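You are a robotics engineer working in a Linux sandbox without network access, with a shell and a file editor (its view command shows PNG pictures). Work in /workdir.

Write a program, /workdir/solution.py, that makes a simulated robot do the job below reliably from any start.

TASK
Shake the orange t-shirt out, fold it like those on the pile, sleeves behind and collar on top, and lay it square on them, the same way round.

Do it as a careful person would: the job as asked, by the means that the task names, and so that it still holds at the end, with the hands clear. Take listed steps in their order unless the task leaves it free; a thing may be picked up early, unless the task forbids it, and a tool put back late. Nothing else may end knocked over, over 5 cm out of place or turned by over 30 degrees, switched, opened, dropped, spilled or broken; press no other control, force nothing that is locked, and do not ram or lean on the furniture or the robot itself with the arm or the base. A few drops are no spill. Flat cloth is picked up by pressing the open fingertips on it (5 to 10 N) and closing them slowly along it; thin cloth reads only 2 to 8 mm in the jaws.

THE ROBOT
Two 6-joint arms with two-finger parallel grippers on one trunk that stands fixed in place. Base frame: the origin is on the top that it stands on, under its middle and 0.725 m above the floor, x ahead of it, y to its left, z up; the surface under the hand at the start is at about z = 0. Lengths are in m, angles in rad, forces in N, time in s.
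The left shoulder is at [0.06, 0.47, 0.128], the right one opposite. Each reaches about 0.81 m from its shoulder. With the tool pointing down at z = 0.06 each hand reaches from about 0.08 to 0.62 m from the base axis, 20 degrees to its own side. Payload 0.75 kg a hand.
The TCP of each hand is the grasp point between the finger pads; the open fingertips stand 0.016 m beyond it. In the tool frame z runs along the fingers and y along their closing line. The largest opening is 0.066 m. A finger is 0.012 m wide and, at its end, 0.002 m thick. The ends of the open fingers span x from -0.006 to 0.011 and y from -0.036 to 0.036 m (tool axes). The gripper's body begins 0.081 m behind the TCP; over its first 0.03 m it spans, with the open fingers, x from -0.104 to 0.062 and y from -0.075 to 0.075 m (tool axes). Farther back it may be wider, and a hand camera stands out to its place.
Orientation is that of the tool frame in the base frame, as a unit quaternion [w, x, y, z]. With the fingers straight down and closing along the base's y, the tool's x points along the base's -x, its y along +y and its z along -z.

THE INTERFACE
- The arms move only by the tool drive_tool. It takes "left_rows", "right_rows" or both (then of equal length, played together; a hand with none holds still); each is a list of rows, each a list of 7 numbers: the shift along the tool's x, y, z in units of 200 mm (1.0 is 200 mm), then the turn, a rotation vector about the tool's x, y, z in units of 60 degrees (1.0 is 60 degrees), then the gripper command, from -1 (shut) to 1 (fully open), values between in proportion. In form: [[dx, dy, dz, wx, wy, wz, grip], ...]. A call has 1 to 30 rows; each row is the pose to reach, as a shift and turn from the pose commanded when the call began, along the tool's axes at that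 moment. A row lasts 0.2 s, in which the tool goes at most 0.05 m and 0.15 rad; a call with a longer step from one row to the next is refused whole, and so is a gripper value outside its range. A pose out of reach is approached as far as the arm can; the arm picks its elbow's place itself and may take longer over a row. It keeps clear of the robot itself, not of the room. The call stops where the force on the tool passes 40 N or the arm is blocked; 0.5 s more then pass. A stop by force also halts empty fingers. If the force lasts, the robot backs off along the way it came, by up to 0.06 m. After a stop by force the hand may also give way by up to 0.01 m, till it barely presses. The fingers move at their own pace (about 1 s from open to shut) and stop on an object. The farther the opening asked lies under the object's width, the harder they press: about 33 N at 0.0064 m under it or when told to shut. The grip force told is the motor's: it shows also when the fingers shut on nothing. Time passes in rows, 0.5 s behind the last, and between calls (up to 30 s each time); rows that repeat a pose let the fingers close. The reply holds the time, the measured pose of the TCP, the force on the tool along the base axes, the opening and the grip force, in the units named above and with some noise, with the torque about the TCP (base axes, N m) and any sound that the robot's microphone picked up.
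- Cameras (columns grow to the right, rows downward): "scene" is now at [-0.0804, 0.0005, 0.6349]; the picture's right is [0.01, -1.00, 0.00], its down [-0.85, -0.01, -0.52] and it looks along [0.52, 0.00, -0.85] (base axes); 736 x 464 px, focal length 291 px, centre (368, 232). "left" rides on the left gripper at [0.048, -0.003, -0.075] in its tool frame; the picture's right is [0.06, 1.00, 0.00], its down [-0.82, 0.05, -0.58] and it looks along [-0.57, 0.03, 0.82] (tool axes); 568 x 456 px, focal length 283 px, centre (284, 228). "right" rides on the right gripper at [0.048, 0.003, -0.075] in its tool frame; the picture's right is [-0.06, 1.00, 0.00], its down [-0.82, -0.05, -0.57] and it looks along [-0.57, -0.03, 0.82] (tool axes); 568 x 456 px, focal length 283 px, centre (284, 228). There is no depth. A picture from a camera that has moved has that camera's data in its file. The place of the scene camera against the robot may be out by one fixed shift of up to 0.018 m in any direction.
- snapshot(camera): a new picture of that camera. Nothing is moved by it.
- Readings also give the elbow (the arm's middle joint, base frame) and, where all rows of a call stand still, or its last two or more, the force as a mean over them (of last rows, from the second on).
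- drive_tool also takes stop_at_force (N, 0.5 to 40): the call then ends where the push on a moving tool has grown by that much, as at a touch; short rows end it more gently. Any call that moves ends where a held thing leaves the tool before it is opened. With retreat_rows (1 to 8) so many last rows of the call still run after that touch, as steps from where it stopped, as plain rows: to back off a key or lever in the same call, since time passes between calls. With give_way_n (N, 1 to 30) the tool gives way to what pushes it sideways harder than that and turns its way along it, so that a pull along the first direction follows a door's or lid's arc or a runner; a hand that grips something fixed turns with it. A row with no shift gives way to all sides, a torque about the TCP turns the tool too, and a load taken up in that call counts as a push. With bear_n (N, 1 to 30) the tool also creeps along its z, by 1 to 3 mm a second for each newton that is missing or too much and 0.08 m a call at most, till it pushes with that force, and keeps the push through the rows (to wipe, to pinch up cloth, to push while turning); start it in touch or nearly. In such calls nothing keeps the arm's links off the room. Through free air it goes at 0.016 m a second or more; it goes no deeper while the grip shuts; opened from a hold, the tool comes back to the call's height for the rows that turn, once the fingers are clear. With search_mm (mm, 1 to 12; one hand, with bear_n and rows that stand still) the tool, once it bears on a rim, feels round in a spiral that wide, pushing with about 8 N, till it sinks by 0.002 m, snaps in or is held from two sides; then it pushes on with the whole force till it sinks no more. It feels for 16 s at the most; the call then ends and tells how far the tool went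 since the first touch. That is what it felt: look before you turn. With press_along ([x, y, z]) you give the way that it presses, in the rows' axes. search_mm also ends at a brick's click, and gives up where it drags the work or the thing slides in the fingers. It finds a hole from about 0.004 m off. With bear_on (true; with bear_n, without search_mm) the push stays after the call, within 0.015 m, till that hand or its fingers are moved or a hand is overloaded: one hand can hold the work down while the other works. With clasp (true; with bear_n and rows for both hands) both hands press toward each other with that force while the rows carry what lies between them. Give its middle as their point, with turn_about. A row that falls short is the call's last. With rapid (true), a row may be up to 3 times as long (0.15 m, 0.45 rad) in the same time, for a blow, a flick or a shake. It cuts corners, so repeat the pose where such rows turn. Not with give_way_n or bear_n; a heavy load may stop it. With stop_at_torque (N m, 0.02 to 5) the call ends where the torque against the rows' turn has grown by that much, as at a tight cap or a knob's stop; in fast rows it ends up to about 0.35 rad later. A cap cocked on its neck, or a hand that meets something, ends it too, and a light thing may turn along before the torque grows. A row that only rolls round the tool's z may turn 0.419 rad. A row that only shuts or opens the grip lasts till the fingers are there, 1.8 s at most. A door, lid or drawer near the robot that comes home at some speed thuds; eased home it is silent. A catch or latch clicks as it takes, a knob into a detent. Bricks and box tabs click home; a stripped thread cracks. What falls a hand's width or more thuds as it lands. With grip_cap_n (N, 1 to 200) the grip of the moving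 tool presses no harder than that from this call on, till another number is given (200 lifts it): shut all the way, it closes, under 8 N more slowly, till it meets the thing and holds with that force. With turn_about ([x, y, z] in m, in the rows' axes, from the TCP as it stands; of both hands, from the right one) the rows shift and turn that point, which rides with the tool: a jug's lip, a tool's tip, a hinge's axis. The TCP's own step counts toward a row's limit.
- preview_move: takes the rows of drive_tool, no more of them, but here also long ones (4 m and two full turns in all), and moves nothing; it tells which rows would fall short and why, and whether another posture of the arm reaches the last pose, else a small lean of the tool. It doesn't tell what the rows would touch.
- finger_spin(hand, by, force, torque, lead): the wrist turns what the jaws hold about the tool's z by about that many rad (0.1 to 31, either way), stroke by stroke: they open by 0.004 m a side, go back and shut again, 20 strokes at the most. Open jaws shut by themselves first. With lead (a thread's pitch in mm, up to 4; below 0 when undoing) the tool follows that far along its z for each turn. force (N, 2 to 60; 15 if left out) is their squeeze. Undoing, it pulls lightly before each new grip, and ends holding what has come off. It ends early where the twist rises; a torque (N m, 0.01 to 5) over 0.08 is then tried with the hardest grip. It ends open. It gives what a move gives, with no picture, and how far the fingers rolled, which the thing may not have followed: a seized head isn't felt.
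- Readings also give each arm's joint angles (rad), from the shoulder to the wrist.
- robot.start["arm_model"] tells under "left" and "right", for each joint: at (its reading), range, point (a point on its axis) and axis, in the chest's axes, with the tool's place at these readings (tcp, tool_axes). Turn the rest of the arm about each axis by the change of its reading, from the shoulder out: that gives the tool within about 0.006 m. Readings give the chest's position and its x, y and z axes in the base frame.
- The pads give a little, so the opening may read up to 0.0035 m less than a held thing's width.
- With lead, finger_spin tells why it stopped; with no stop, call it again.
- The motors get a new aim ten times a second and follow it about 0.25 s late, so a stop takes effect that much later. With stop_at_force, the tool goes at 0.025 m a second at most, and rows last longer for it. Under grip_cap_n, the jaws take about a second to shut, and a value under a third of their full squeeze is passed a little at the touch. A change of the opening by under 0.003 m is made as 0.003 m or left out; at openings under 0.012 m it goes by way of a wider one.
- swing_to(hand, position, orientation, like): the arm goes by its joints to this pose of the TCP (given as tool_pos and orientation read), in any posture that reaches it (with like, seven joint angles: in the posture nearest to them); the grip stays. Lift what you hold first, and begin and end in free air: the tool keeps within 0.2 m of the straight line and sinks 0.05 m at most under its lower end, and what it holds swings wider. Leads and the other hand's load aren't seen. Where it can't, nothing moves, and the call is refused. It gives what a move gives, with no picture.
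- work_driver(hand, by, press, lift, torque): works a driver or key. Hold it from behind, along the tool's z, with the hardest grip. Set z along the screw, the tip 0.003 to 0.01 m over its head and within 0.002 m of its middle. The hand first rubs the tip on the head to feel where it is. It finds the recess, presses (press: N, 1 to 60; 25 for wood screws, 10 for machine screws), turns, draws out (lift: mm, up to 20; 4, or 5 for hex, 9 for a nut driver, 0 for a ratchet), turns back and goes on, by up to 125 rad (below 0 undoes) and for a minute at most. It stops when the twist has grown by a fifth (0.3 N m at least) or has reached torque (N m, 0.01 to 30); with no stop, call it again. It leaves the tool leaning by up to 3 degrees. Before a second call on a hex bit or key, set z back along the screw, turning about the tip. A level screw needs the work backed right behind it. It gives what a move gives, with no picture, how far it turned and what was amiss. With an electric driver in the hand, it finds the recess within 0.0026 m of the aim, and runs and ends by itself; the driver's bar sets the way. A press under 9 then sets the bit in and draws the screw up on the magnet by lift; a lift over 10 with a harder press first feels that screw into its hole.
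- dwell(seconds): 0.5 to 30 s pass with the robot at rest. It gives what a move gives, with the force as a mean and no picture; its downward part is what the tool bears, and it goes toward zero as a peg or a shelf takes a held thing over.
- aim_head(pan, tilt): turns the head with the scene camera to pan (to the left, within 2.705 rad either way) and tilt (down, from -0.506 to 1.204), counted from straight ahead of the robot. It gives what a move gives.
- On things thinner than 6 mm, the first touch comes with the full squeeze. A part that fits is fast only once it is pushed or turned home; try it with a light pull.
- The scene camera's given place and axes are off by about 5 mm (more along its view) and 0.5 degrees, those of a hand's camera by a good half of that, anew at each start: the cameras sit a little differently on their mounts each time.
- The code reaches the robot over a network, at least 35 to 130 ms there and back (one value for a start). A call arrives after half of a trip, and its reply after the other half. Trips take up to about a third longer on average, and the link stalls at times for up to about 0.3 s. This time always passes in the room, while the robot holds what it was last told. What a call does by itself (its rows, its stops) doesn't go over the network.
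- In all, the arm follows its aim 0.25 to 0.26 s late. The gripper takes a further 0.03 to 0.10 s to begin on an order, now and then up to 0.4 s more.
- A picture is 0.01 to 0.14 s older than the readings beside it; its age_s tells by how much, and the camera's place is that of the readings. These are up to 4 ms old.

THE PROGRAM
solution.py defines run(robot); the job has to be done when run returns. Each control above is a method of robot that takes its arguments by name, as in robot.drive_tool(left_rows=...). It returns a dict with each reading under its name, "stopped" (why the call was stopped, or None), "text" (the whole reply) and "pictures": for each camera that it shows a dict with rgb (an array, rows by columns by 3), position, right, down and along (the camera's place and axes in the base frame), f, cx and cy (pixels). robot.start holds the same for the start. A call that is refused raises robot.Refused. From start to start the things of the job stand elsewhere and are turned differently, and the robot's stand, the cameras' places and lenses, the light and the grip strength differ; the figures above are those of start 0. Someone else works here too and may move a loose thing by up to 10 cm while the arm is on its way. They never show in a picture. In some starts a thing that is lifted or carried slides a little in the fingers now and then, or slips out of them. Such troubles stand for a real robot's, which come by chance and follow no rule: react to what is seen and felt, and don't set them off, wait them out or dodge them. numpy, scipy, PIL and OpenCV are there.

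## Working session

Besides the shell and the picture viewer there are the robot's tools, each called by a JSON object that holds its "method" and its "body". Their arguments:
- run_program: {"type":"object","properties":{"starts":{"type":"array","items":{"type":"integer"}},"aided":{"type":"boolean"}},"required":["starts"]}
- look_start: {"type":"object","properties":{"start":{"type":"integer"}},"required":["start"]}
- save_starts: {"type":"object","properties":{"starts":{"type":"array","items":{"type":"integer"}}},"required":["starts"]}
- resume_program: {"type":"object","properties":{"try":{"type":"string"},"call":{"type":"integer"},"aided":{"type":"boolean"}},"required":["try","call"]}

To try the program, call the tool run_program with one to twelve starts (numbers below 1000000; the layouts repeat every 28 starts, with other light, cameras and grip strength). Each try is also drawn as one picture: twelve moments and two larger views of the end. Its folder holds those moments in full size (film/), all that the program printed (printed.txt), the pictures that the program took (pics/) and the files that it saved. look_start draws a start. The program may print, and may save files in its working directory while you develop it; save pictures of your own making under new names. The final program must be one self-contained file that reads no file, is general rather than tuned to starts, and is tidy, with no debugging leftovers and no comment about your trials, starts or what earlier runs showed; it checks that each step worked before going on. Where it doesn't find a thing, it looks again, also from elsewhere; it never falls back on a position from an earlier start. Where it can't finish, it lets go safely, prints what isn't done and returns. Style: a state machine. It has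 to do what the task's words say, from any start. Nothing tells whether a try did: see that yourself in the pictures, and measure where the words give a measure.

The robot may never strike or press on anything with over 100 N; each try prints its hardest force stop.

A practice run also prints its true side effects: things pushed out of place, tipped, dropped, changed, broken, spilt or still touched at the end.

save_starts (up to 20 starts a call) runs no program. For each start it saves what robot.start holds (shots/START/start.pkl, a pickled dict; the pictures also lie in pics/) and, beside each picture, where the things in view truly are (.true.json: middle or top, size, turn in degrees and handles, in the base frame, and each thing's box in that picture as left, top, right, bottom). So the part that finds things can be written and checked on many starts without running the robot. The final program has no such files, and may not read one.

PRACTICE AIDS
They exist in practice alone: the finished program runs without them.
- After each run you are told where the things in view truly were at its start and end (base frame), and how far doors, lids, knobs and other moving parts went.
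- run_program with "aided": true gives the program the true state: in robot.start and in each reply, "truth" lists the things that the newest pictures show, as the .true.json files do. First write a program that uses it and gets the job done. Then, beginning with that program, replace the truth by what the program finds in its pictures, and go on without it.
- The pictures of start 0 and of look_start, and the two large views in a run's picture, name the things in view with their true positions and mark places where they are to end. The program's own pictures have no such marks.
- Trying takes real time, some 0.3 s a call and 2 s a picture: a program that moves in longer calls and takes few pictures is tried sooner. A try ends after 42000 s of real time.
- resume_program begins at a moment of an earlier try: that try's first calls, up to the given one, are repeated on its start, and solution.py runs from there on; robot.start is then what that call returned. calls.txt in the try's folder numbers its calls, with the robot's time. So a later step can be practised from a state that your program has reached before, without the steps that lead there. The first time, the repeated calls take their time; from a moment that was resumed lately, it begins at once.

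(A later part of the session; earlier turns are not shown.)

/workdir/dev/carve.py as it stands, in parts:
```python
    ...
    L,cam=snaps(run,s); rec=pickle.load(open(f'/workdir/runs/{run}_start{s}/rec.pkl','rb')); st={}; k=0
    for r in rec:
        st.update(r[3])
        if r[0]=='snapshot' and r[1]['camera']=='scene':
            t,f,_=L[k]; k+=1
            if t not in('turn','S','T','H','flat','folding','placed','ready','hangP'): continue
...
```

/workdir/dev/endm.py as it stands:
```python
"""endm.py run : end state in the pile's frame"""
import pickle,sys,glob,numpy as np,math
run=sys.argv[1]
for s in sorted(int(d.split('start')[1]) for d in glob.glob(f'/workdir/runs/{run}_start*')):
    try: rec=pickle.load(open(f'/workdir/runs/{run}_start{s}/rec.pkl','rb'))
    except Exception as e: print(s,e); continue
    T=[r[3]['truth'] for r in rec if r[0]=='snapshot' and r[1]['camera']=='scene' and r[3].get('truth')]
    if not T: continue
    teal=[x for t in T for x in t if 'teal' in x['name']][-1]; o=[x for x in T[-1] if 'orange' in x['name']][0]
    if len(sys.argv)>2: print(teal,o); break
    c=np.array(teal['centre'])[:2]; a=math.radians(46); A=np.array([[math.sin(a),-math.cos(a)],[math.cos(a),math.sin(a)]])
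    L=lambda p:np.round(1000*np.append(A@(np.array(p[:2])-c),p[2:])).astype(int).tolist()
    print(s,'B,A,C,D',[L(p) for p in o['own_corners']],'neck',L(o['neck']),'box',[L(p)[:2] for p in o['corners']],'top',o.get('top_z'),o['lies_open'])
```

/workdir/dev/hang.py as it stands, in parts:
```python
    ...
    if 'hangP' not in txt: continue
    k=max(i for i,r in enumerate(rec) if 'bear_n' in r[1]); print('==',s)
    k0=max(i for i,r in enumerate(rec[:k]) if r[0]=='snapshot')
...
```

```bash
cd /workdir/dev; python3 - <<'E'
s=open('hang.py').read()
s=s.replace("    k=max(i for i,r","    last={}\n    for r in rec:\n        last.update({a:b for a,b in r[3].items() if a!='truth'}); r[3].update(last)\n    k=max(i for i,r",1)
open('hang.py','w').write(s)
E
python3 hang.py 018; python3 endm.py 018; grep -hE "VARIANT" ../runs/018_start*/log.txt
```

```text
== 12
  z 4 R-L [97, 8, -6] neck [-7, -213, 2] B,A [29, 199, 1] [-54, 197, 4] C,D [59, -127, 9] [-41, -116, 1] top 0.026
  z 252 R-L [100, -2, 9] neck [-1, -31, 59] B,A [54, -4, 71] [-54, 3, 52] C,D [29, -18, 104] [-3, 10, 113] top 0.281
  z 239 R-L [100, -7, 15] neck [13, -27, 42] B,A [56, -7, 57] [-28, 17, 40] C,D [46, -24, 101] [4, 6, 96] top 0.267
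  z 63 R-L [104, -7, -7] neck [-18, -190, 45] B,A [59, -173, 55] [-55, -171, 48] C,D [29, -142, 59] [-9, -131, 50] top 0.082
== 14
  z 8 R-L [92, 7, -8] neck [-18, -209, 2] B,A [21, 175, 2] [-46, 211, 2] C,D [62, -122, 20] [-18, -107, 6] top 0.041
  z 260 R-L [90, -1, 9] neck [17, -27, 53] B,A [61, 29, 91] [-58, 34, 75] C,D [11, 11, 78] [54, 14, 118] top 0.285
  z 238 R-L [93, -2, 0] neck [18, -16, 27] B,A [55, 34, 65] [-19, 46, 61] C,D [7, 14, 62] [53, 18, 91] top 0.259
  z 66 R-L [93, -1, -2] neck [4, -203, 43] B,A [54, -146, 52] [-48, -137, 49] C,D [-20, -151, 60] [46, -138, 50] top 0.091
  z 66 R-L [91, -6, -1] neck [-10, -203, 43] B,A [43, -151, 50] [-48, -134, 48] C,D [-36, -151, 58] [36, -141, 50] top 0.087
== 15
  z 8 R-L [108, 6, -1] neck [-1, -215, 2] B,A [32, 202, 2] [-42, 205, 2] C,D [51, -139, 8] [-13, -88, 3] top 0.028
  z 254 R-L [109, -3, 9] neck [3, -54, 61] B,A [55, 16, 65] [-63, 6, 51] C,D [11, -22, 108] [17, 10, 102] top 0.275
  z 234 R-L [108, -9, 4] neck [6, -17, 37] B,A [58, -1, 44] [-36, -5, 37] C,D [16, -7, 90] [22, 19, 81] top 0.255
  z 61 R-L [114, -12, -1] neck [-16, -186, 44] B,A [58, -178, 48] [-73, -176, 48] C,D [-1, -138, 70] [4, -138, 53] top 0.08
== 16
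  z 7 R-L [95, 5, -3] neck [-7, -218, 3] B,A [26, 191, 1] [-38, 208, 2] C,D [41, -132, 7] [-3, -103, 1] top 0.029
  z 252 R-L [97, -5, 13] neck [9, -14, 50] B,A [68, 13, 77] [-46, 8, 41] C,D [20, -2, 113] [46, 28, 101] top 0.277
  z 236 R-L [98, -5, 5] neck [12, -14, 29] B,A [74, 5, 58] [-44, -5, 25] C,D [22, -1, 96] [51, 20, 80] top 0.258
  z 63 R-L [103, -1, -3] neck [1, -194, 43] B,A [103, -152, 47] [-66, -192, 57] C,D [25, -131, 60] [61, -129, 57] top 0.085
== 17
  z 8 R-L [72, 7, -4] neck [-9, -214, 2] B,A [-21, 161, 2] [-25, 197, 2] C,D [56, -129, 12] [-38, -106, 1] top 0.031
  z 254 R-L [73, -2, 9] neck [45, -33, 55] B,A [10, 20, 102] [-2, 23, 78] C,D [33, -14, 94] [21, 10, 93] top 0.282
  z 235 R-L [73, -7, 6] neck [51, -37, 33] B,A [20, 22, 79] [6, 27, 56] C,D [41, -13, 78] [32, 11, 70] top 0.261
  z 62 R-L [77, -8, 1] neck [16, -201, 43] B,A [0, -140, 47] [-22, -148, 43] C,D [19, -152, 57] [9, -153, 43] top 0.088
  z 72 R-L [72, -17, -19] neck [-11, -206, 43] B,A [-15, -144, 52] [-26, -138, 55] C,D [-20, -153, 57] [8, -163, 44] top 0.09
== 19
  z 8 R-L [102, 1, -4] neck [-18, -206, 2] B,A [43, 206, 2] [-37, 204, 2] C,D [19, -148, 9] [-9, -86, 6] top 0.025
  z 252 R-L [104, -5, 10] neck [-21, -28, 62] B,A [68, 20, 65] [-61, 4, 43] C,D [10, 2, 106] [23, 30, 116] top 0.273
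  z 239 R-L [103, -5, 8] neck [-13, -51, 52] B,A [79, 1, 52] [-33, 15, 41] C,D [11, -1, 93] [25, 25, 101] top 0.258
  z 63 R-L [107, -6, -10] neck [-33, -183, 48] B,A [88, -170, 50] [-88, -178, 46] C,D [4, -137, 54] [23, -124, 49] top 0.087
== 20
  z 8 R-L [60, 3, -4] neck [11, -186, 2] B,A [-41, 203, 2] [12, 198, 15] C,D [-91, -130, 24] [75, -115, 16] top 0.032
  z 252 R-L [68, -6, 8] neck [-32, -28, 56] B,A [-66, 8, 55] [6, 33, 80] C,D [-57, -26, 124] [49, -4, 113] top 0.278
  z 232 R-L [68, -9, 5] neck [2, 13, 44] B,A [-12, 16, 43] [36, 42, 60] C,D [-26, -12, 97] [57, -17, 103] top 0.257
  z 60 R-L [74, -6, -6] neck [-40, -183, 44] B,A [-43, -171, 48] [26, -151, 43] C,D [-61, -138, 77] [56, -122, 54] top 0.104
== 21
  z 7 R-L [99, 0, -1] neck [-15, -209, 2] B,A [36, 201, 2] [-40, 217, 2] C,D [46, -129, 14] [-37, -97, 6] top 0.024
  z 253 R-L [103, -9, 12] neck [13, -30, 63] B,A [50, 4, 66] [-37, 12, 45] C,D [30, -22, 121] [-2, 28, 105] top 0.279
  z 241 R-L [101, -8, 10] neck [20, -21, 49] B,A [76, 3, 56] [-17, 7, 44] C,D [49, -13, 118] [8, 22, 87] top 0.265
  z 59 R-L [110, -8, -2] neck [3, -181, 44] B,A [78, -167, 52] [-51, -174, 53] C,D [47, -122, 56] [-11, -132, 50] top 0.079
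  z 59 R-L [101, -18, -1] neck [-16, -184, 44] B,A [49, -176, 48] [-75, -182, 54] C,D [31, -129, 57] [-26, -135, 49] top 0.077
== 22
  z 6 R-L [82, 5, 0] neck [-7, -209, 2] B,A [20, 201, 2] [-74, 191, 1] C,D [62, -115, 10] [-38, -103, 1] top 0.029
  z 256 R-L [88, -3, 3] neck [-30, -13, 76] B,A [54, 6, 56] [-89, 15, 42] C,D [35, -16, 136] [4, 14, 114] top 0.278
  z 233 R-L [87, -6, 8] neck [-3, -49, 52] B,A [82, 8, 37] [-39, -27, 11] C,D [49, -14, 128] [19, 5, 89] top 0.254
  z 62 R-L [92, -12, -3] neck [-34, -182, 52] B,A [89, -187, 46] [-71, -206, 57] C,D [46, -107, 55] [17, -140, 49] top 0.087
  z 75 R-L [84, -13, -30] neck [-48, -179, 59] B,A [88, -187, 59] [-76, -203, 57] C,D [35, -95, 58] [21, -138, 50] top 0.1
== 23
  z 8 R-L [90, 4, -4] neck [-25, -205, 2] B,A [26, 202, 2] [-41, 203, 1] C,D [-2, -148, 10] [-17, -113, 1] top 0.027
  z 253 R-L [100, -5, 16] neck [8, -5, 59] B,A [63, 5, 82] [-45, -2, 48] C,D [13, 10, 95] [31, 27, 108] top 0.282
  z 232 R-L [100, -3, 2] neck [-4, -55, 45] B,A [83, 0, 57] [-8, -24, 48] C,D [7, -19, 86] [30, 19, 80] top 0.258
  z 62 R-L [102, -6, -8] neck [-6, -184, 43] B,A [92, -152, 44] [-49, -174, 51] C,D [2, -126, 58] [32, -119, 53] top 0.087
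12 B,A,C,D [[52, -86, 54], [-63, -84, 48], [21, -55, 59], [-17, -44, 50]] neck [-26, -103, 45] box [[-97, 101], [-123, -81], [95, -84], [86, 101]] top 0.08 0.3
13 B,A,C,D [[-199, -24, 3], [-165, 108, 34], [-368, -83, 1], [50, -205, 11]] neck [-183, -234, 2] box [[-368, -73], [-238, -243], [57, -208], [-135, 152]] top 0.099 0.55
14 B,A,C,D [[44, -50, 51], [-50, -39, 48], [-38, -55, 57], [37, -40, 50]] neck [-3, -98, 43] box [[-106, 120], [-92, -106], [91, -54], [66, 129]] top 0.086 0.3
15 B,A,C,D [[66, -81, 48], [-66, -79, 47], [11, -38, 70], [12, -41, 53]] neck [-3, -86, 43] box [[-78, 123], [-107, -74], [111, -68], [88, 113]] top 0.079 0.29
16 B,A,C,D [[98, -58, 46], [-72, -100, 56], [20, -38, 59], [57, -37, 56]] neck [-3, -100, 43] box [[-109, 99], [-104, -99], [93, -82], [83, 121]] top 0.077 0.32
17 B,A,C,D [[-9, -48, 51], [-21, -43, 54], [-14, -58, 56], [14, -67, 44]] neck [0, -105, 43] box [[-104, -74], [100, -70], [79, 110], [-88, 126]] top 0.081 0.3
18 B,A,C,D [[-70, -135, 11], [-253, -245, 2], [-190, -95, 1], [-237, -238, 28]] neck [-90, -105, 79] box [[-281, -153], [-207, -240], [-39, -85], [-175, -19]] top 0.092 0.24
19 B,A,C,D [[88, -76, 50], [-88, -85, 45], [4, -43, 54], [24, -30, 49]] neck [-33, -89, 48] box [[-86, 117], [-126, -65], [113, -66], [90, 114]] top 0.077 0.31
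20 B,A,C,D [[-46, -79, 49], [24, -59, 43], [-64, -43, 77], [54, -31, 53]] neck [-43, -91, 45] box [[-86, -98], [93, -63], [74, 109], [-83, 113]] top 0.103 0.27
21 B,A,C,D [[50, -88, 48], [-74, -93, 54], [32, -40, 57], [-25, -46, 49]] neck [-15, -95, 44] box [[-86, 115], [-112, -79], [91, -86], [86, 107]] top 0.076 0.28
22 B,A,C,D [[90, -93, 59], [-75, -109, 57], [35, -2, 57], [22, -44, 50]] neck [-48, -85, 60] box [[-88, 117], [-100, -105], [104, -87], [85, 104]] top 0.087 0.3
23 B,A,C,D [[97, -54, 44], [-43, -76, 51], [7, -27, 56], [35, -20, 52]] neck [-1, -83, 43] box [[-88, 119], [-106, -75], [114, -62], [89, 137]] top 0.075 0.3
VARIANT {'troubles': 0, 'turnz': 0.192, 'inset': 0.04, 'leans': (0.65, 0.0), 'open': 0.056, 'mid': 0.0, 'again': 0, 'lean3': -0.25, 'free': 0.02, 'wipe': 0.025}
VARIANT {'troubles': 0, 'turnz': 0.196, 'inset': 0.046, 'leans': (0.65, 0.0), 'open': 0.056, 'mid': 0.0, 'again': 1, 'lean3': -0.25, 'free': 0.02, 'wipe': 0.025}
VARIANT {'troubles': 0, 'turnz': 0.192, 'inset': 0.052, 'leans': (0.65, 0.0), 'open': 0.05, 'mid': 0.0, 'again': 1, 'lean3': -0.25, 'free': 0.02, 'wipe': 0.04}
VARIANT {'troubles': 0, 'turnz': 0.196, 'inset': 0.04, 'leans': (0.65, 0.0), 'open': 0.05, 'mid': 0.0, 'again': 0, 'lean3': -0.45, 'free': 0.02, 'wipe': 0.04}
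VARIANT {'troubles': 0, 'turnz': 0.192, 'inset': 0.046, 'leans': (0.62, 0.03), 'open': 0.056, 'mid': 0.0, 'again': 0, 'lean3': -0.45, 'free': 0.03, 'wipe': 0.025}
VARIANT {'troubles': 0, 'turnz': 0.196, 'inset': 0.052, 'leans': (0.62, 0.03), 'open': 0.056, 'mid': 0.0, 'again': 1, 'lean3': -0.45, 'free': 0.03, 'wipe': 0.025}
VARIANT {'troubles': 0, 'turnz': 0.192, 'inset': 0.04, 'leans': (0.62, 0.03), 'open': 0.05, 'mid': -0.005, 'again': 1, 'lean3': -0.25, 'free': 0.03, 'wipe': 0.04}
VARIANT {'troubles': 0, 'turnz': 0.196, 'inset': 0.046, 'leans': (0.62, 0.03), 'open': 0.05, 'mid': -0.005, 'again': 0, 'lean3': -0.25, 'free': 0.03, 'wipe': 0.04}
VARIANT {'troubles': 0, 'turnz': 0.192, 'inset': 0.052, 'leans': (0.52, 0.18), 'open': 0.056, 'mid': -0.005, 'again': 0, 'lean3': -0.25, 'free': 0.02, 'wipe': 0.025}
VARIANT {'troubles': 0, 'turnz': 0.196, 'inset': 0.04, 'leans': (0.52, 0.18), 'open': 0.056, 'mid': -0.005, 'again': 1, 'lean3': -0.45, 'free': 0.02, 'wipe': 0.025}
VARIANT {'troubles': 0, 'turnz': 0.192, 'inset': 0.046, 'leans': (0.52, 0.18), 'open': 0.05, 'mid': -0.005, 'again': 1, 'lean3': -0.45, 'free': 0.02, 'wipe': 0.04}
VARIANT {'troubles': 0, 'turnz': 0.196, 'inset': 0.052, 'leans': (0.52, 0.18), 'open': 0.05, 'mid': -0.005, 'again': 0, 'lean3': -0.45, 'free': 0.02, 'wipe': 0.04}
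```

```bash
cd /workdir/dev; COLS=4 python3 fr.py 018 last pile; cat ../runs/018_start16/log.txt | tail -60
```

```text
LOOK lay_by_sleeves
  #37 snap scene [[0.426, 0.023, 0.002], [0.322, 0.302, 0.002], [0.127, 0.32, 0.003], [0.203, -0.109, 0.16]] [0.225, 0.087, 0.006] 0.61
HEM 0.913 202.016 [0.325 0.33 ]
  #38 t=78.2 (2236s) n=7 rapid | l [0.321, 0.252, 0.085] F[-6.9, 4.1, -0.2] w0.0405 
  #39 t=79.1 (2252s) n=2 | l [0.327, 0.246, 0.029] F[0.2, -1.6, 2.5] w0.0405 
  #40 t=82.9 (2350s) n=9 bear_n | l [0.332, 0.246, 0.02] F[-1.0, -1.9, 9.1] w0.004 
PINCH left [0.33  0.247 0.025] [0.332 0.246 0.02 ] 0.004
STATE lay_by_diagonal
  #41 t=85.2 (2414s) n=8 rapid | l [0.308, 0.186, 0.557] F[-4.8, 4.3, -13.2] w0.0036 | r [0.229, -0.058, 0.288] F[3.7, 9.3, 3.9] w0.0027 
  #42 t=88.1 (2494s) n=7 rapid | l [0.302, 0.184, 0.558] F[-3.3, 5.5, -12.1] w0.0037 | r [0.234, -0.065, 0.281] F[0.8, -2.1, -5.3] w0.0027 
  #43 t=89.5 (2530s) n=4 rapid | l [0.316, 0.194, 0.455] F[-0.3, -3.0, 3.0] w0.0034 | r [0.184, -0.184, 0.449] F[-2.9, -5.6, -10.1] w0.0027 
  #44 t=91.6 (2579s) n=5 rapid | l [0.318, 0.194, 0.45] F[-7.9, 3.4, -10.7] w0.0036 | r [0.184, -0.186, 0.452] F[-2.5, -5.9, -11.6] w0.0027 
LOOK hangA
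  #45 snap scene [[0.309, 0.073, 0.226], [0.337, 0.19, 0.383], [0.28, 0.112, 0.103], [0.188, -0.194, 0.434]] [0.186, -0.094, 0.222] 0.22
  #46 t=92.8 (2607s) n=3 rapid | l [0.18, 0.242, 0.379] F[3.6, -2.0, 4.7] w0.0036 | r [0.041, -0.134, 0.379] F[0.2, 0.5, 3.8] w0.0027 
  #47 t=95.6 (2673s) n=11 | l [0.466, 0.135, 0.101] F[-11.4, 8.1, -2.4] w0.0034 | r [0.334, -0.24, 0.106] F[-6.8, -4.0, -2.2] w0.0027 
  #48 t=98.1 (2743s) n=7 rapid | r [0.22, -0.281, 0.201] F[5.4, 5.2, 3.8] w0.0398 
LOOK lay_by_diagonal
  #49 snap scene [[0.305, 0.074, 0.002], [0.483, 0.151, 0.035], [0.19, 0.147, 0.001], [0.371, -0.25, 0.015]] [0.164, -0.103, 0.002] 0.64
SHOULDER 0.614 199.826 [ 0.154 -0.103] True
  #50 t=100.1 (2801s) n=5 rapid | r [0.167, -0.002, 0.081] F[-2.5, -12.6, -0.4] w0.0398 
  #51 t=101.0 (2824s) n=2 | r [0.168, 0.002, 0.025] F[0.6, 1.8, 3.2] w0.0398 
  #52 t=109.0 (3099s) n=9 bear_n | r [0.168, 0.006, 0.02] F[-0.1, 1.5, 8.6] w0.0042 
PINCH right [0.166 0.003 0.025] [0.168 0.006 0.02 ] 0.004
STATE fold_sides
  #53 t=111.2 (3179s) n=7 rapid | l [0.361, 0.212, 0.442] F[-2.1, -1.1, -6.4] w0.0034 | r [0.183, -0.119, 0.454] F[-4.2, -7.3, -13.0] w0.0039 
  #54 t=114.0 (3260s) n=7 rapid | l [0.352, 0.216, 0.445] F[-6.7, 3.5, -11.7] w0.0034 | r [0.185, -0.125, 0.448] F[-1.9, -8.1, -14.4] w0.0039 
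  #55 t=115.2 (3282s) n=3 rapid | l [0.237, 0.181, 0.372] F[6.2, -6.8, 7.1] w0.0034 | r [0.06, -0.149, 0.375] F[-0.7, 8.4, 7.5] w0.0039 
  #56 t=117.6 (3353s) n=9 | l [0.417, 0.083, 0.198] F[-12.2, 9.7, -5.7] w0.0034 | r [0.245, -0.246, 0.214] F[0.2, 1.2, 4.0] w0.0039 
  #57 t=120.0 (3445s) n=9 | l [0.227, 0.187, 0.03] F[5.2, -6.1, -2.6] w0.0034 | r [0.06, -0.149, 0.031] F[2.4, -7.4, 1.0] w0.0039 
LOOK held
  #58 snap scene [[0.329, 0.133, 0.002], [0.279, 0.175, 0.002], [0.201, -0.164, 0.007], [0.174, -0.119, 0.001]] [0.119, -0.22, 0.003] 0.52
  #59 t=123.3 (3513s) n=12 rapid | l [0.195, 0.404, 0.234] F[-1.3, -0.5, -4.6] w0.0244 | r [0.194, -0.404, 0.238] F[-5.1, 0.6, -5.9] w0.0238 
STATE take_strip
LOOK take_strip
  #60 snap scene [[0.329, 0.133, 0.001], [0.279, 0.176, 0.002], [0.201, -0.164, 0.007], [0.174, -0.119, 0.001]] [0.12, -0.22, 0.003] 0.54
STRIP [ 0.221 -0.028] 64.024 [0.194 0.195 0.194 0.194 0.192 0.19  0.188 0.186 0.185] 0.437 0.003
  #61 t=125.6 (3521s) n=6 rapid | l [0.168, 0.011, 0.078] F[0.4, 7.1, 0.3] w0.0564 | r [0.259, -0.056, 0.081] F[-4.7, -10.4, -0.4] w0.0559 
  #62 t=126.5 (3534s) n=2 | l [0.169, 0.002, 0.024] F[0.9, -1.2, 4.5] w0.0564 | r [0.262, -0.05, 0.029] F[0.3, 2.0, 3.0] w0.0559 
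  #63 t=134.5 (3943s) n=9 bear_n | l [0.169, -0.005, 0.021] F[-0.7, 4.5, 10.0] w0.0069 | r [0.265, -0.046, 0.021] F[1.3, 3.1, 10.2] w0.0076 
PINCH left [ 0.168 -0.002  0.025] [ 0.169 -0.005  0.021] 0.007
PINCH right [ 0.266 -0.05   0.028] [ 0.265 -0.046  0.021] 0.008
  #64 t=136.3 (3990s) n=6 | l [0.168, -0.001, 0.258] F[0.0, -0.6, -5.1] w0.0067 | r [0.262, -0.052, 0.274] F[-5.9, -13.6, -8.5] w0.0073 
LOOK hangP
  #65 snap scene [[0.286, -0.047, 0.077], [0.182, -0.001, 0.041], [0.236, -0.039, 0.113], [0.273, -0.024, 0.101]] [0.221, -0.045, 0.05] 0.12
STATE drape
  #66 t=138.5 (4042s) n=8 | l [0.351, -0.172, 0.241] F[-4.8, 17.3, -4.6] w0.0066 | r [0.426, -0.253, 0.254] F[11.4, 8.4, 5.8] w0.0073 
LOOK ready
  #67 snap scene [[0.45, -0.266, 0.058], [0.358, -0.191, 0.025], [0.408, -0.234, 0.096], [0.444, -0.239, 0.08]] [0.392, -0.236, 0.029] 0.11
  #68 t=141.4 (4136s) n=11 | l [0.501, -0.012, 0.076] F[-1.4, -0.7, 4.7] w0.0067 | r [0.571, -0.099, 0.076] F[-10.2, -6.7, 0.0] w0.0072 
LOOK drape
  #69 snap scene [[0.509, -0.241, 0.047], [0.36, -0.152, 0.057], [0.468, -0.172, 0.06], [0.495, -0.196, 0.057]] [0.407, -0.201, 0.043] 0.3
PACKET [ 0.019 -0.107] 6.552 [0.203 0.209 0.216 0.217 0.223 0.22  0.22  0.199 0.204] 0.225 0.006 [0.0067, 0.0072]
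  #70 t=144.8 (4201s) n=12 rapid | l [0.198, 0.397, 0.236] F[2.5, -3.3, 3.7] w0.0298 | r [0.202, -0.4, 0.241] F[2.2, 3.4, 4.0] w0.0301 
LOOK drape1
  #71 snap scene [[0.51, -0.241, 0.046], [0.359, -0.153, 0.056], [0.468, -0.172, 0.059], [0.495, -0.197, 0.056]] [0.408, -0.201, 0.043] 0.32
FINAL [0.005 0.012] 1.265 [0.195 0.211 0.217 0.223 0.224 0.223 0.22  0.216 0.207] 0.238 0.008
  #72 t=146.5 (4206s) n=5 rapid | l [0.343, 0.047, 0.082] F[-4.6, 6.6, 0.5] w0.0658 
LOOK drape2
  #73 snap left [[0.51, -0.241, 0.046], [0.359, -0.153, 0.056], [0.468, -0.172, 0.059], [0.495, -0.197, 0.056]] [0.408, -0.201, 0.043] 0.32
```

View /workdir/dev/o.png

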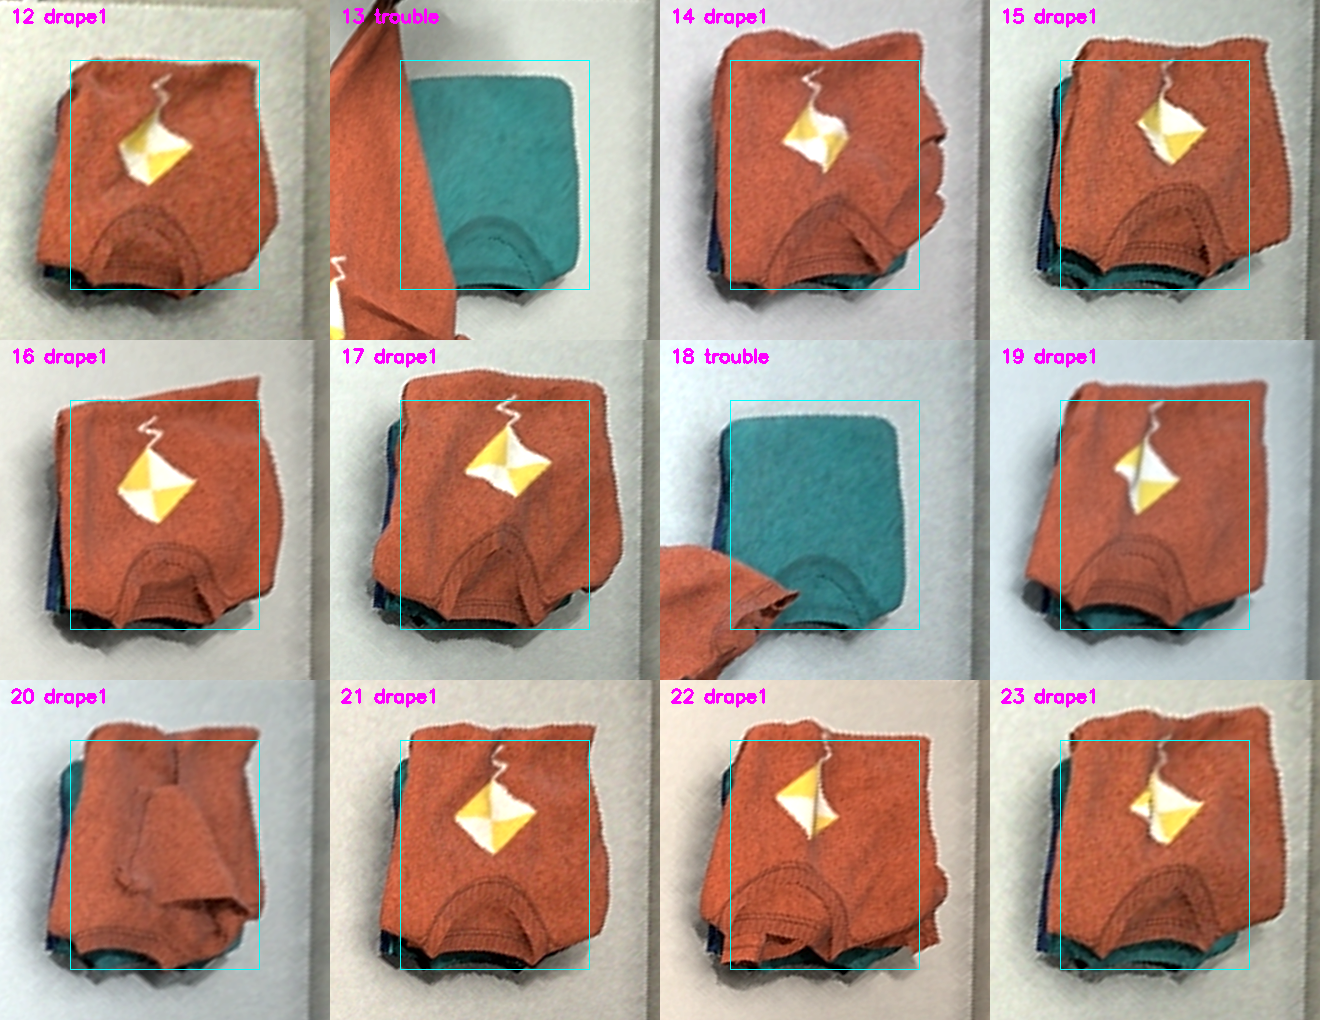

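```bash
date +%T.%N; sleep 4; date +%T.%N
```

```text
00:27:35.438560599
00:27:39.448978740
```

```bash
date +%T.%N; sleep 4; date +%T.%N
```

```text
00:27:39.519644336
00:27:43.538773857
```

```bash
cd /workdir/dev; python3 endm.py 018 x; ls ../runs/018_start16; cat ../runs/018_start16/printed.txt | tail; cat ../runs/018_start16/log.txt | head -70
```

```text
{'name': 'folded teal t-shirt', 'centre': [0.516, -0.095, 0.031], 'size': [0.189, 0.229, 0.021], 'yaw': 136.0, 'tilt': 0, 'foot_top_z': [0.021, 0.042]} {'name': 'orange t-shirt', 'centre': [0.513, -0.085, 0.054], 'corners': [[0.517, 0.045, 0.061], [0.371, -0.068, 0.041], [0.526, -0.221, 0.046], [0.648, -0.082, 0.063]], 'top_z': 0.08, 'own_corners': [[0.493, -0.193, 0.054], [0.412, -0.112, 0.048], [0.493, -0.149, 0.059], [0.473, -0.115, 0.05]], 'lies_open': 0.3, 'neck': [0.426, -0.151, 0.045]}
calls.txt
film
film.png
log.txt
pics
printed.txt
rec.pkl
solution.py
VARIANT {'troubles': 0, 'turnz': 0.192, 'inset': 0.046, 'leans': (0.62, 0.03), 'open': 0.056, 'mid': 0.0, 'again': 0, 'lean3': -0.45, 'free': 0.03, 'wipe': 0.025}
STATE survey
LOOK survey
  #2 snap scene [[0.18, 0.141, 0.002], [0.219, 0.097, 0.002], [0.202, 0.135, 0.023], [0.128, 0.095, 0.001]] [0.177, 0.055, 0.003] 0.21
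CAM [-0.002 -0.009  0.004]
STATE pick_up
LOOK pick_up
  #3 snap scene [[0.18, 0.141, 0.002], [0.219, 0.097, 0.002], [0.202, 0.135, 0.023], [0.128, 0.095, 0.001]] [0.177, 0.055, 0.003] 0.21
  #4 t=3.1 (9s) n=4 rapid | l [0.159, 0.125, 0.132] F[-1.0, 5.0, -0.5] w0.042 | r [0.201, -0.401, 0.242] F[4.1, 0.8, 5.1] w0.066 
  #5 t=4.0 (23s) n=2 | l [0.16, 0.121, 0.061] F[1.2, -0.3, 4.2] w0.042 
  #6 t=9.6 (239s) n=1 | l [0.16, 0.121, 0.059] F[0.4, 1.0, 2.9] w0.004 
STATE find_tips
  #7 t=12.0 (309s) n=7 rapid | l [0.207, -0.039, 0.41] F[-3.9, 11.4, -10.2] w0.004 | r [0.197, -0.402, 0.238] F[-3.4, -3.2, -5.0] w0.04 
  #8 t=14.1 (356s) n=5 rapid | l [0.206, -0.035, 0.415] F[-2.6, 12.0, -11.5] w0.004 
LOOK find_tips
  #9 snap scene [[0.186, -0.009, 0.109], [0.255, -0.041, 0.142], [0.233, -0.082, 0.206], [0.176, -0.073, 0.116]] [0.228, -0.058, 0.242] 0.12
LENGTH 0.405
  #10 t=16.4 (409s) n=8 rapid | l [0.211, 0.266, 0.17] F[3.6, -6.1, 1.5] w0.004 
LOOK find_tips1
  #11 snap scene [[0.195, 0.166, 0.002], [0.241, 0.16, 0.001], [0.232, 0.145, 0.007], [0.161, 0.086, 0.007]] [0.224, 0.19, 0.024] 0.18
  #12 t=18.6 (468s) n=7 rapid | r [0.169, 0.094, 0.074] F[-4.3, -18.3, -2.7] w0.04 
  #13 t=19.6 (493s) n=2 | r [0.169, 0.1, 0.021] F[1.4, 7.8, 9.4] w0.0399 
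  #14 t=27.5 (778s) n=9 bear_n | r [0.152, 0.104, 0.02] F[-0.5, -5.5, 9.2] w0.0032 
PINCH right [0.158 0.102 0.025] [0.152 0.104 0.02 ] 0.003
  #15 t=30.5 (860s) n=9 rapid | l [0.199, 0.4, 0.236] F[-0.5, -1.9, -4.8] w0.04 | r [0.202, 0.047, 0.57] F[-2.1, -7.5, -9.4] w0.0027 
  #16 t=33.0 (915s) n=5 rapid | r [0.205, 0.043, 0.571] F[-1.8, -11.5, -14.7] w0.0027 
LOOK find_tips2
  #17 snap scene [[0.276, 0.049, 0.245], [0.156, 0.048, 0.081], [0.236, 0.083, 0.111], [0.209, 0.057, 0.554]] [0.289, 0.047, 0.357] 0.12
LENGTH 0.571
  #18 t=36.0 (980s) n=11 rapid | r [0.205, -0.265, 0.334] F[2.6, 5.0, 5.1] w0.0027 
LOOK find_tips3
  #19 snap scene [[0.264, -0.223, 0.002], [0.184, -0.055, 0.001], [0.273, -0.038, 0.004], [0.202, -0.279, 0.321]] [0.281, -0.255, 0.09] 0.3
  #20 t=38.0 (1023s) n=7 rapid | l [0.129, -0.024, 0.08] F[-1.3, 11.1, -0.9] w0.04 
  #21 t=39.0 (1045s) n=2 | l [0.129, -0.03, 0.026] F[-0.8, -0.5, 3.8] w0.04 
  #22 t=47.5 (1322s) n=9 bear_n | l [0.13, -0.03, 0.024] F[0.3, -6.5, 8.9] w0.0067 
PINCH left [ 0.128 -0.027  0.025] [ 0.13  -0.03   0.024] 0.007
STATE spread
  #23 t=49.4 (1385s) n=7 rapid | l [0.298, 0.315, 0.397] F[-5.6, 0.0, -6.2] w0.0065 | r [0.294, -0.144, 0.398] F[-7.0, -5.7, -9.5] w0.0027 
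  #24 t=51.3 (1439s) n=5 rapid | l [0.292, 0.318, 0.397] F[-5.6, -0.2, -8.0] w0.0065 | r [0.295, -0.145, 0.396] F[-7.2, -5.8, -9.1] w0.0027 
LOOK hang2
  #25 snap scene [[0.285, 0.125, 0.155], [0.278, 0.296, 0.325], [0.33, 0.288, 0.167], [0.3, -0.152, 0.372]] [0.316, 0.032, 0.211] 0.18
  #26 t=54.2 (1547s) n=11 rapid | l [0.151, 0.303, 0.042] F[1.0, 0.1, 3.3] w0.0063 | r [0.144, -0.132, 0.044] F[1.9, 0.7, 4.1] w0.0027 
LOOK spread
  #27 snap scene [[0.285, 0.158, 0.002], [0.121, 0.293, 0.007], [0.281, 0.308, 0.007], [0.147, -0.143, 0.025]] [0.265, 0.051, 0.002] 0.42
SPREAD 0.157 0.109
STATE take_sleeve
  #28 t=57.2 (1668s) n=10 rapid | l [0.198, 0.405, 0.236] F[-3.8, 0.8, -4.2] w0.0352 
LOOK take_sleeve
  #29 snap scene [[0.285, 0.158, 0.002], [0.12, 0.295, 0.005], [0.28, 0.308, 0.007], [0.147, -0.144, 0.024]] [0.265, 0.051, 0.002] 0.43
  #30 t=58.9 (1727s) n=4 rapid | l [0.267, 0.308, 0.086] F[0.3, 0.0, 2.0] w0.0404 
  #31 t=59.9 (1757s) n=2 | l [0.27, 0.305, 0.028] F[0.5, 0.4, 3.3] w0.0404 
  #32 t=67.9 (2006s) n=9 bear_n | l [0.269, 0.3, 0.019] F[-0.5, 0.7, 7.6] w0.0039 
PINCH left [0.268 0.301 0.025] [0.269 0.3   0.019] 0.004
STATE lay_by_sleeves
  #33 t=69.9 (2059s) n=7 rapid | l [0.316, 0.393, 0.421] F[-5.4, -1.5, -6.9] w0.0034 | r [0.397, -0.067, 0.411] F[-9.8, -7.9, -9.3] w0.0027 
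  #34 t=71.8 (2105s) n=5 rapid | l [0.312, 0.392, 0.418] F[-4.0, -1.7, -7.6] w0.0034 | r [0.397, -0.07, 0.413] F[-11.7, -7.6, -11.6] w0.0027 
  #35 t=74.2 (2158s) n=9 rapid | l [0.111, 0.348, 0.182] F[0.4, -3.5, 3.3] w0.0034 | r [0.193, -0.094, 0.175] F[4.2, 10.5, 1.7] w0.0027 
  #36 t=75.9 (2198s) n=3 rapid | l [0.135, 0.325, 0.274] F[-1.3, 2.5, -3.5] w0.0405 
LOOK lay_by_sleeves
  #37 snap scene [[0.426, 0.023, 0.002], [0.322, 0.302, 0.002], [0.127, 0.32, 0.003], [0.203, -0.109, 0.16]] [0.225, 0.087, 0.006] 0.61
HEM 0.913 202.016 [0.325 0.33 ]
  #38 t=78.2 (2236s) n=7 rapid | l [0.321, 0.252, 0.085] F[-6.9, 4.1, -0.2] w0.0405 
  #39 t=79.1 (2252s) n=2 | l [0.327, 0.246, 0.029] F[0.2, -1.6, 2.5] w0.0405 
  #40 t=82.9 (2350s) n=9 bear_n | l [0.332, 0.246, 0.02] F[-1.0, -1.9, 9.1] w0.004 
PINCH left [0.33  0.247 0.025] [0.332 0.246 0.02 ] 0.004
STATE lay_by_diagonal
  #41 t=85.2 (2414s) n=8 rapid | l [0.308, 0.186, 0.557] F[-4.8, 4.3, -13.2] w0.0036 | r [0.229, -0.058, 0.288] F[3.7, 9.3, 3.9] w0.0027 
  #42 t=88.1 (2494s) n=7 rapid | l [0.302, 0.184, 0.558] F[-3.3, 5.5, -12.1] w0.0037 | r [0.234, -0.065, 0.281] F[0.8, -2.1, -5.3] w0.0027 
  #43 t=89.5 (2530s) n=4 rapid | l [0.316, 0.194, 0.455] F[-0.3, -3.0, 3.0] w0.0034 | r [0.184, -0.184, 0.449] F[-2.9, -5.6, -10.1] w0.0027 
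  #44 t=91.6 (2579s) n=5 rapid | l [0.318, 0.194, 0.45] F[-7.9, 3.4, -10.7] w0.0036 | r [0.184, -0.186, 0.452] F[-2.5, -5.9, -11.6] w0.0027 
```

```bash
cd /workdir/dev; COLS=6 RES=0.0012 python3 fr.py 018 take_strip strip
```

```text
12 take_strip [[26, 196], [-57, 190], [67, -128], [-33, -122]] [5, -217] [[-94, 204], [-84, -210], [78, -213], [80, 208]] 0.026
14 take_strip [[31, 175], [-37, 209], [83, -120], [3, -107]] [6, -210] [[-99, 205], [-71, -219], [99, -180], [85, 188]] 0.041
15 take_strip [[37, 199], [-37, 199], [68, -142], [2, -93]] [18, -220] [[-93, 193], [-77, -212], [95, -210], [82, 204]] 0.028
16 take_strip [[27, 185], [-37, 200], [54, -137], [9, -110]] [8, -224] [[-95, 200], [-88, -212], [91, -208], [83, 197]] 0.029
17 take_strip [[-22, 146], [-27, 181], [65, -141], [-30, -121]] [3, -228] [[-97, 195], [-85, -223], [87, -226], [57, 193]] 0.031
19 take_strip [[44, 196], [-36, 191], [33, -159], [2, -98]] [-2, -218] [[-93, 190], [-97, -210], [90, -212], [86, 201]] 0.025
20 take_strip [[-45, 198], [8, 194], [-83, -137], [82, -116]] [20, -190] [[-94, 196], [-60, -213], [75, -197], [88, 199]] 0.032
21 take_strip [[34, 187], [-43, 200], [55, -143], [-29, -114]] [-3, -225] [[-96, 197], [-96, -207], [75, -224], [88, 187]] 0.024
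22 take_strip [[23, 182], [-70, 169], [76, -132], [-25, -124]] [11, -229] [[-92, 194], [-74, -221], [90, -209], [79, 194]] 0.029
23 take_strip [[38, 198], [-30, 197], [21, -153], [5, -118]] [1, -210] [[-95, 201], [-93, -199], [106, -202], [80, 206]] 0.027
```

View /workdir/dev/o.png

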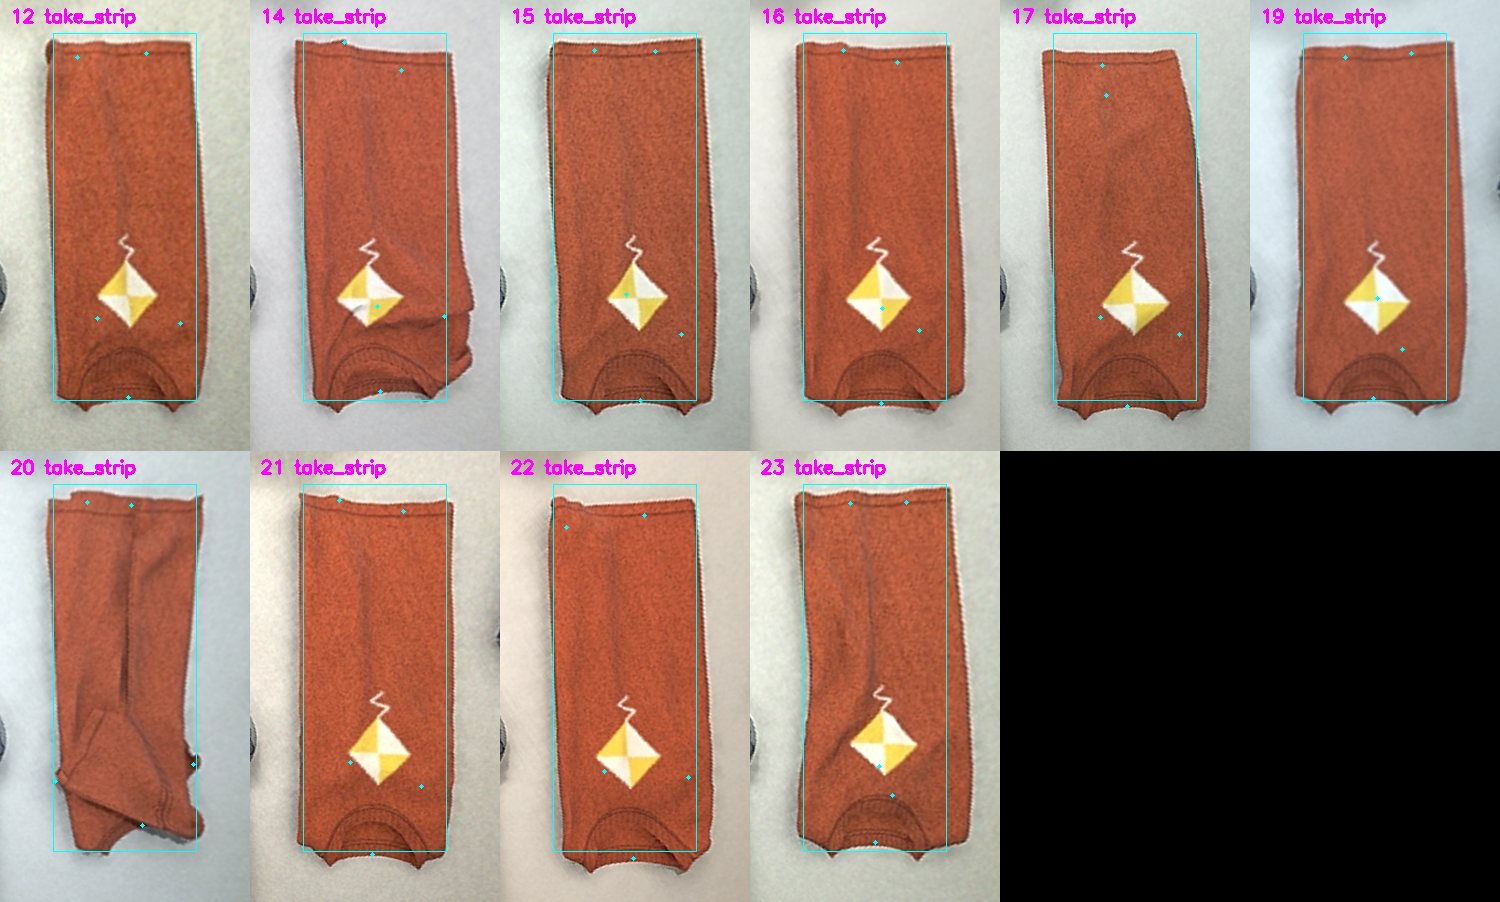

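```bash
cd /workdir/dev; python3 - <<'E'
import cv2,glob,numpy as np
ims=[]
for s in (12,15,16,19,21,23):
    f=sorted(glob.glob(f'/workdir/runs/018_start{s}/pics/*_left.png'))[-1]
    im=cv2.imread(f); cv2.putText(im,str(s),(10,30),0,1,(255,0,255),2); ims.append(im)
cv2.imwrite('o.png',np.vstack([np.hstack(ims[:3]),np.hstack(ims[3:])]))
E
ls ../runs/018_start16/film
```

```text
00_0s.png
01_10s.png
02_28s.png
03_33s.png
04_51s.png
05_68s.png
06_83s.png
07_98s.png
08_115s.png
09_123s.png
10_139s.png
11_147s.png
```

View /workdir/dev/o.png

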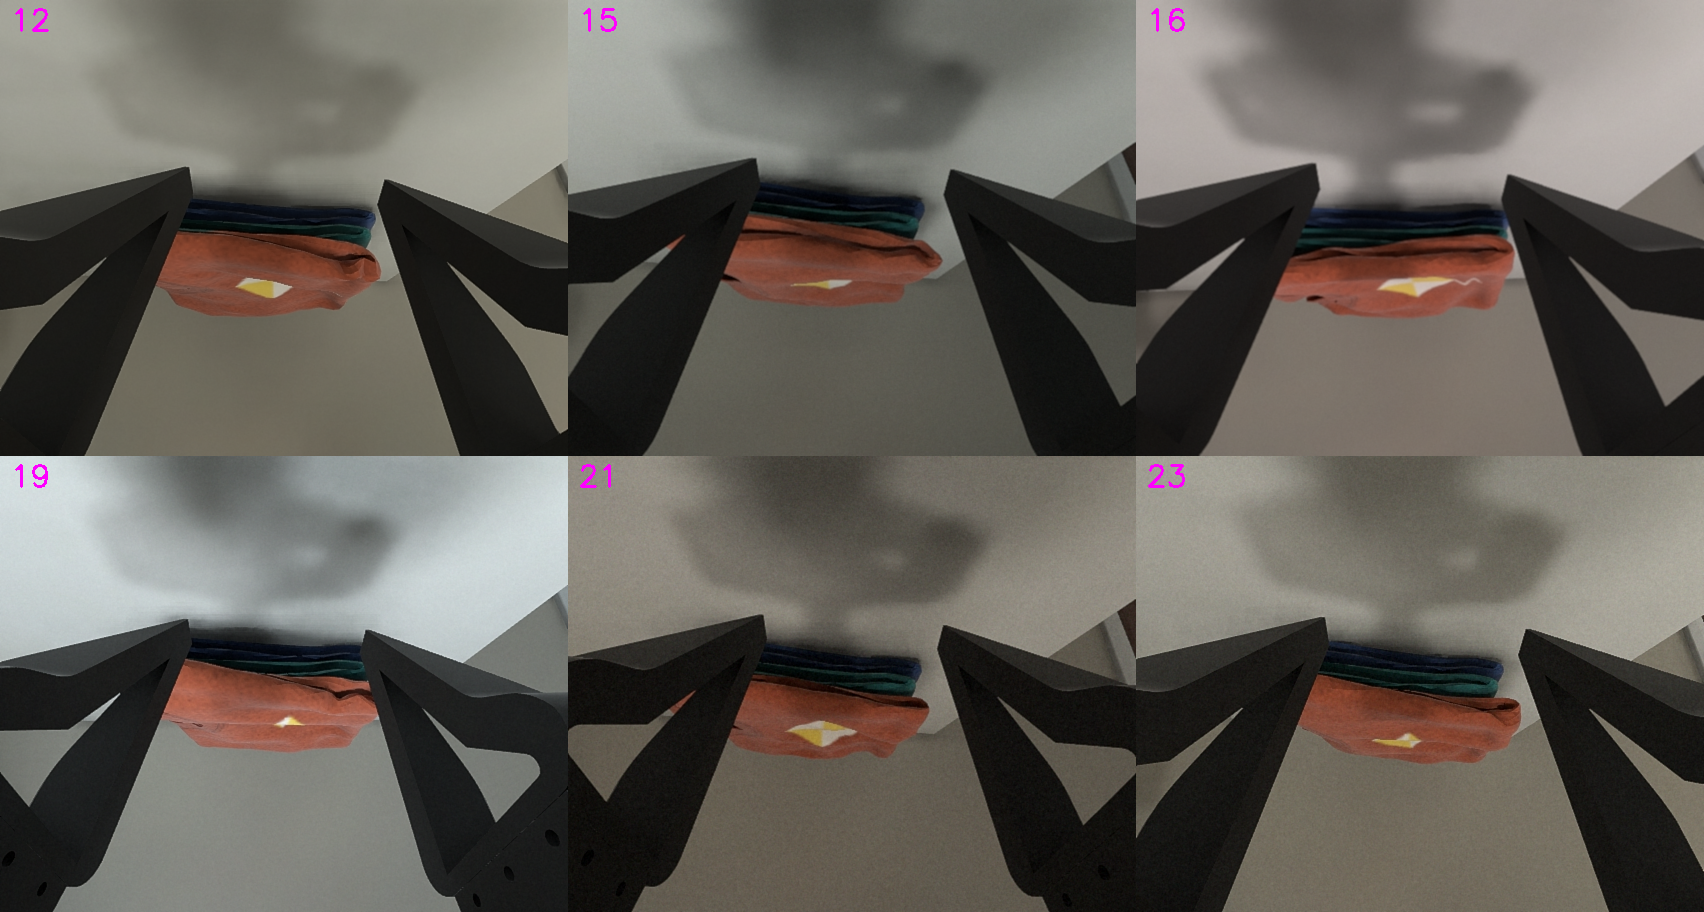

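```bash
cd /workdir/dev; COLS=6 RES=0.0012 python3 fr.py 018 held strip >/dev/null; cat cs/c4.py; cat cs/c3.py; wc -l cs/cloth.py
```

```text
from cloth import *
import time,sys
from multiprocessing import Pool
D=dict(c=.018,f1=.089,f2=.089,skew=0,span=.085,t=0,dz=0,roll=(0.25,0),slack=0,yaw=0,mid=.008,mu_c=.8,mu_t=.35,speed=.18,op=.056,up=.25,lift=((.01,.25),),again=0,wait=1.,
       drape=((-.14,.245),(-.04,.15),(.03,.095),(.083,.055)))
def job(a):
    P=dict(D,**a); g=type('o',(),P)
    C=Cloth(c=g.c,mu_c=g.mu_c,mu_t=g.mu_t); C.strip(g.f1,g.f2,g.skew,origin=((g.f1-g.f2)/2,-.212)); m0=C.measure((0,0))
    C.pinch(spots(g.span,g.t,g.mid,math.pi/2+g.yaw),g.op,wide=(-.005,.005)); sp=g.span-g.slack
    k=dict(dz=g.dz/2,roll=g.roll)
    C.path(g.up,*[pair(sp,0,s,z,**k) for s,z in g.lift]); C.go(g.wait); o=g.lift[-1][0]+.13
    ims=[C.draw(view='back',size=.36,px=300,text=str(a)[1:-1].replace("'",'')+f'\n{C.caught}')]
    C.pile=((0,o),math.pi/2); C.path(g.speed,*[pair(sp,0,o+s,z,**k) for s,z in g.drape])
    for i in range(g.again):
        C.go(.5); C.path(g.speed,*[pair(sp,0,o+s,z,**k) for s,z in ((.05,.11),(-.02,.2),(-.09,.255),(-.13,.255))]); C.go(.5); C.path(g.speed,*[pair(sp,0,o+s,z,**k) for s,z in g.drape])
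    C.release()
    ims+=[C.draw((0,o),.36,px=300,text=C.measure((0,o)))]
    print(a,C.caught,C.measure((0,o)).replace('\n',' '),'neck,hem',[((C.pos(u)[:2]-(0,o))*1e3).round().astype(int).tolist() for u in((0,-.016),(-.15,-.42),(.15,-.42))],flush=True); return ims
def main(L):
    with Pool(2) as p: sheet(sum(p.map(job,L,1),[]),6)
if __name__=='__main__':
    main([{},dict(again=1),dict(again=2),dict(lift=((-.03,.09),(-.1,.17),(-.18,.25))),dict(lift=((.05,.09),(.12,.17),(.15,.25))),dict(up=.6),dict(up=.1),
      dict(drape=((-.11,.25),(-.1,.22),(-.05,.17),(.03,.095),(.083,.055))),dict(drape=((-.14,.245),(-.125,.2),(-.04,.11),(.03,.07),(.083,.055))),dict(drape=((-.14,.245),(-.04,.19),(.03,.13),(.083,.055))),dict(speed=.4),dict(span=.1)])
from cloth import *
import time,sys
from multiprocessing import Pool
D=dict(c=.016,f1=.089,f2=.089,skew=0,span=.08,t=0,dz=0,roll=(0,0),slack=0,yaw=0,mid=.01,mu_c=.8,speed=.18,op=.056,up=.3,
       drape=((-.14,.245),(-.04,.15),(.03,.095),(.083,.055)))
def job(a):
    P=dict(D,**a); g=type('o',(),P)
    C=Cloth(c=g.c,mu_c=g.mu_c); C.strip(g.f1,g.f2,g.skew,origin=((g.f1-g.f2)/2,-.212)); m0=C.measure((0,0))
    C.pinch(spots(g.span,g.t,g.mid,math.pi/2+g.yaw),g.op,wide=(-.005,.005)); sp=g.span-g.slack
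    k=dict(dz=g.dz/2,roll=g.roll)
    C.path(g.up,pair(sp,0,.01,.25,**k)); C.go(1.0)
    ims=[C.draw(view='back',size=.36,px=300,text=str(a)[1:-1].replace("'",'')+f'\n{C.caught}')]
    C.pile=((0,.14),math.pi/2); C.path(g.speed,*[pair(sp,0,.14+s,z,**k) for s,z in g.drape]); C.release()
    ims+=[C.draw((0,.14),.36,px=300,text=C.measure((0,.14)))]
    print(a,C.caught,C.measure((0,.14)).replace('\n',' '),'neck,hem',[((C.pos(u)[:2]-(0,.14))*1e3).round().astype(int).tolist() for u in((0,-.016),(-.15,-.42),(.15,-.42))],flush=True); return ims
def main(L):
    with Pool(2) as p: sheet(sum(p.map(job,L,1),[]),6)
if __name__=='__main__':
    main([{},dict(dz=.008),dict(roll=(.35,.35)),dict(roll=(.3,-.3)),dict(slack=.01),dict(slack=-.004),dict(t=.01),dict(yaw=.07),dict(f1=.08,f2=.095),dict(f1=.095,f2=.08),dict(skew=.04),dict(skew=-.04)])
155 cs/cloth.py
```

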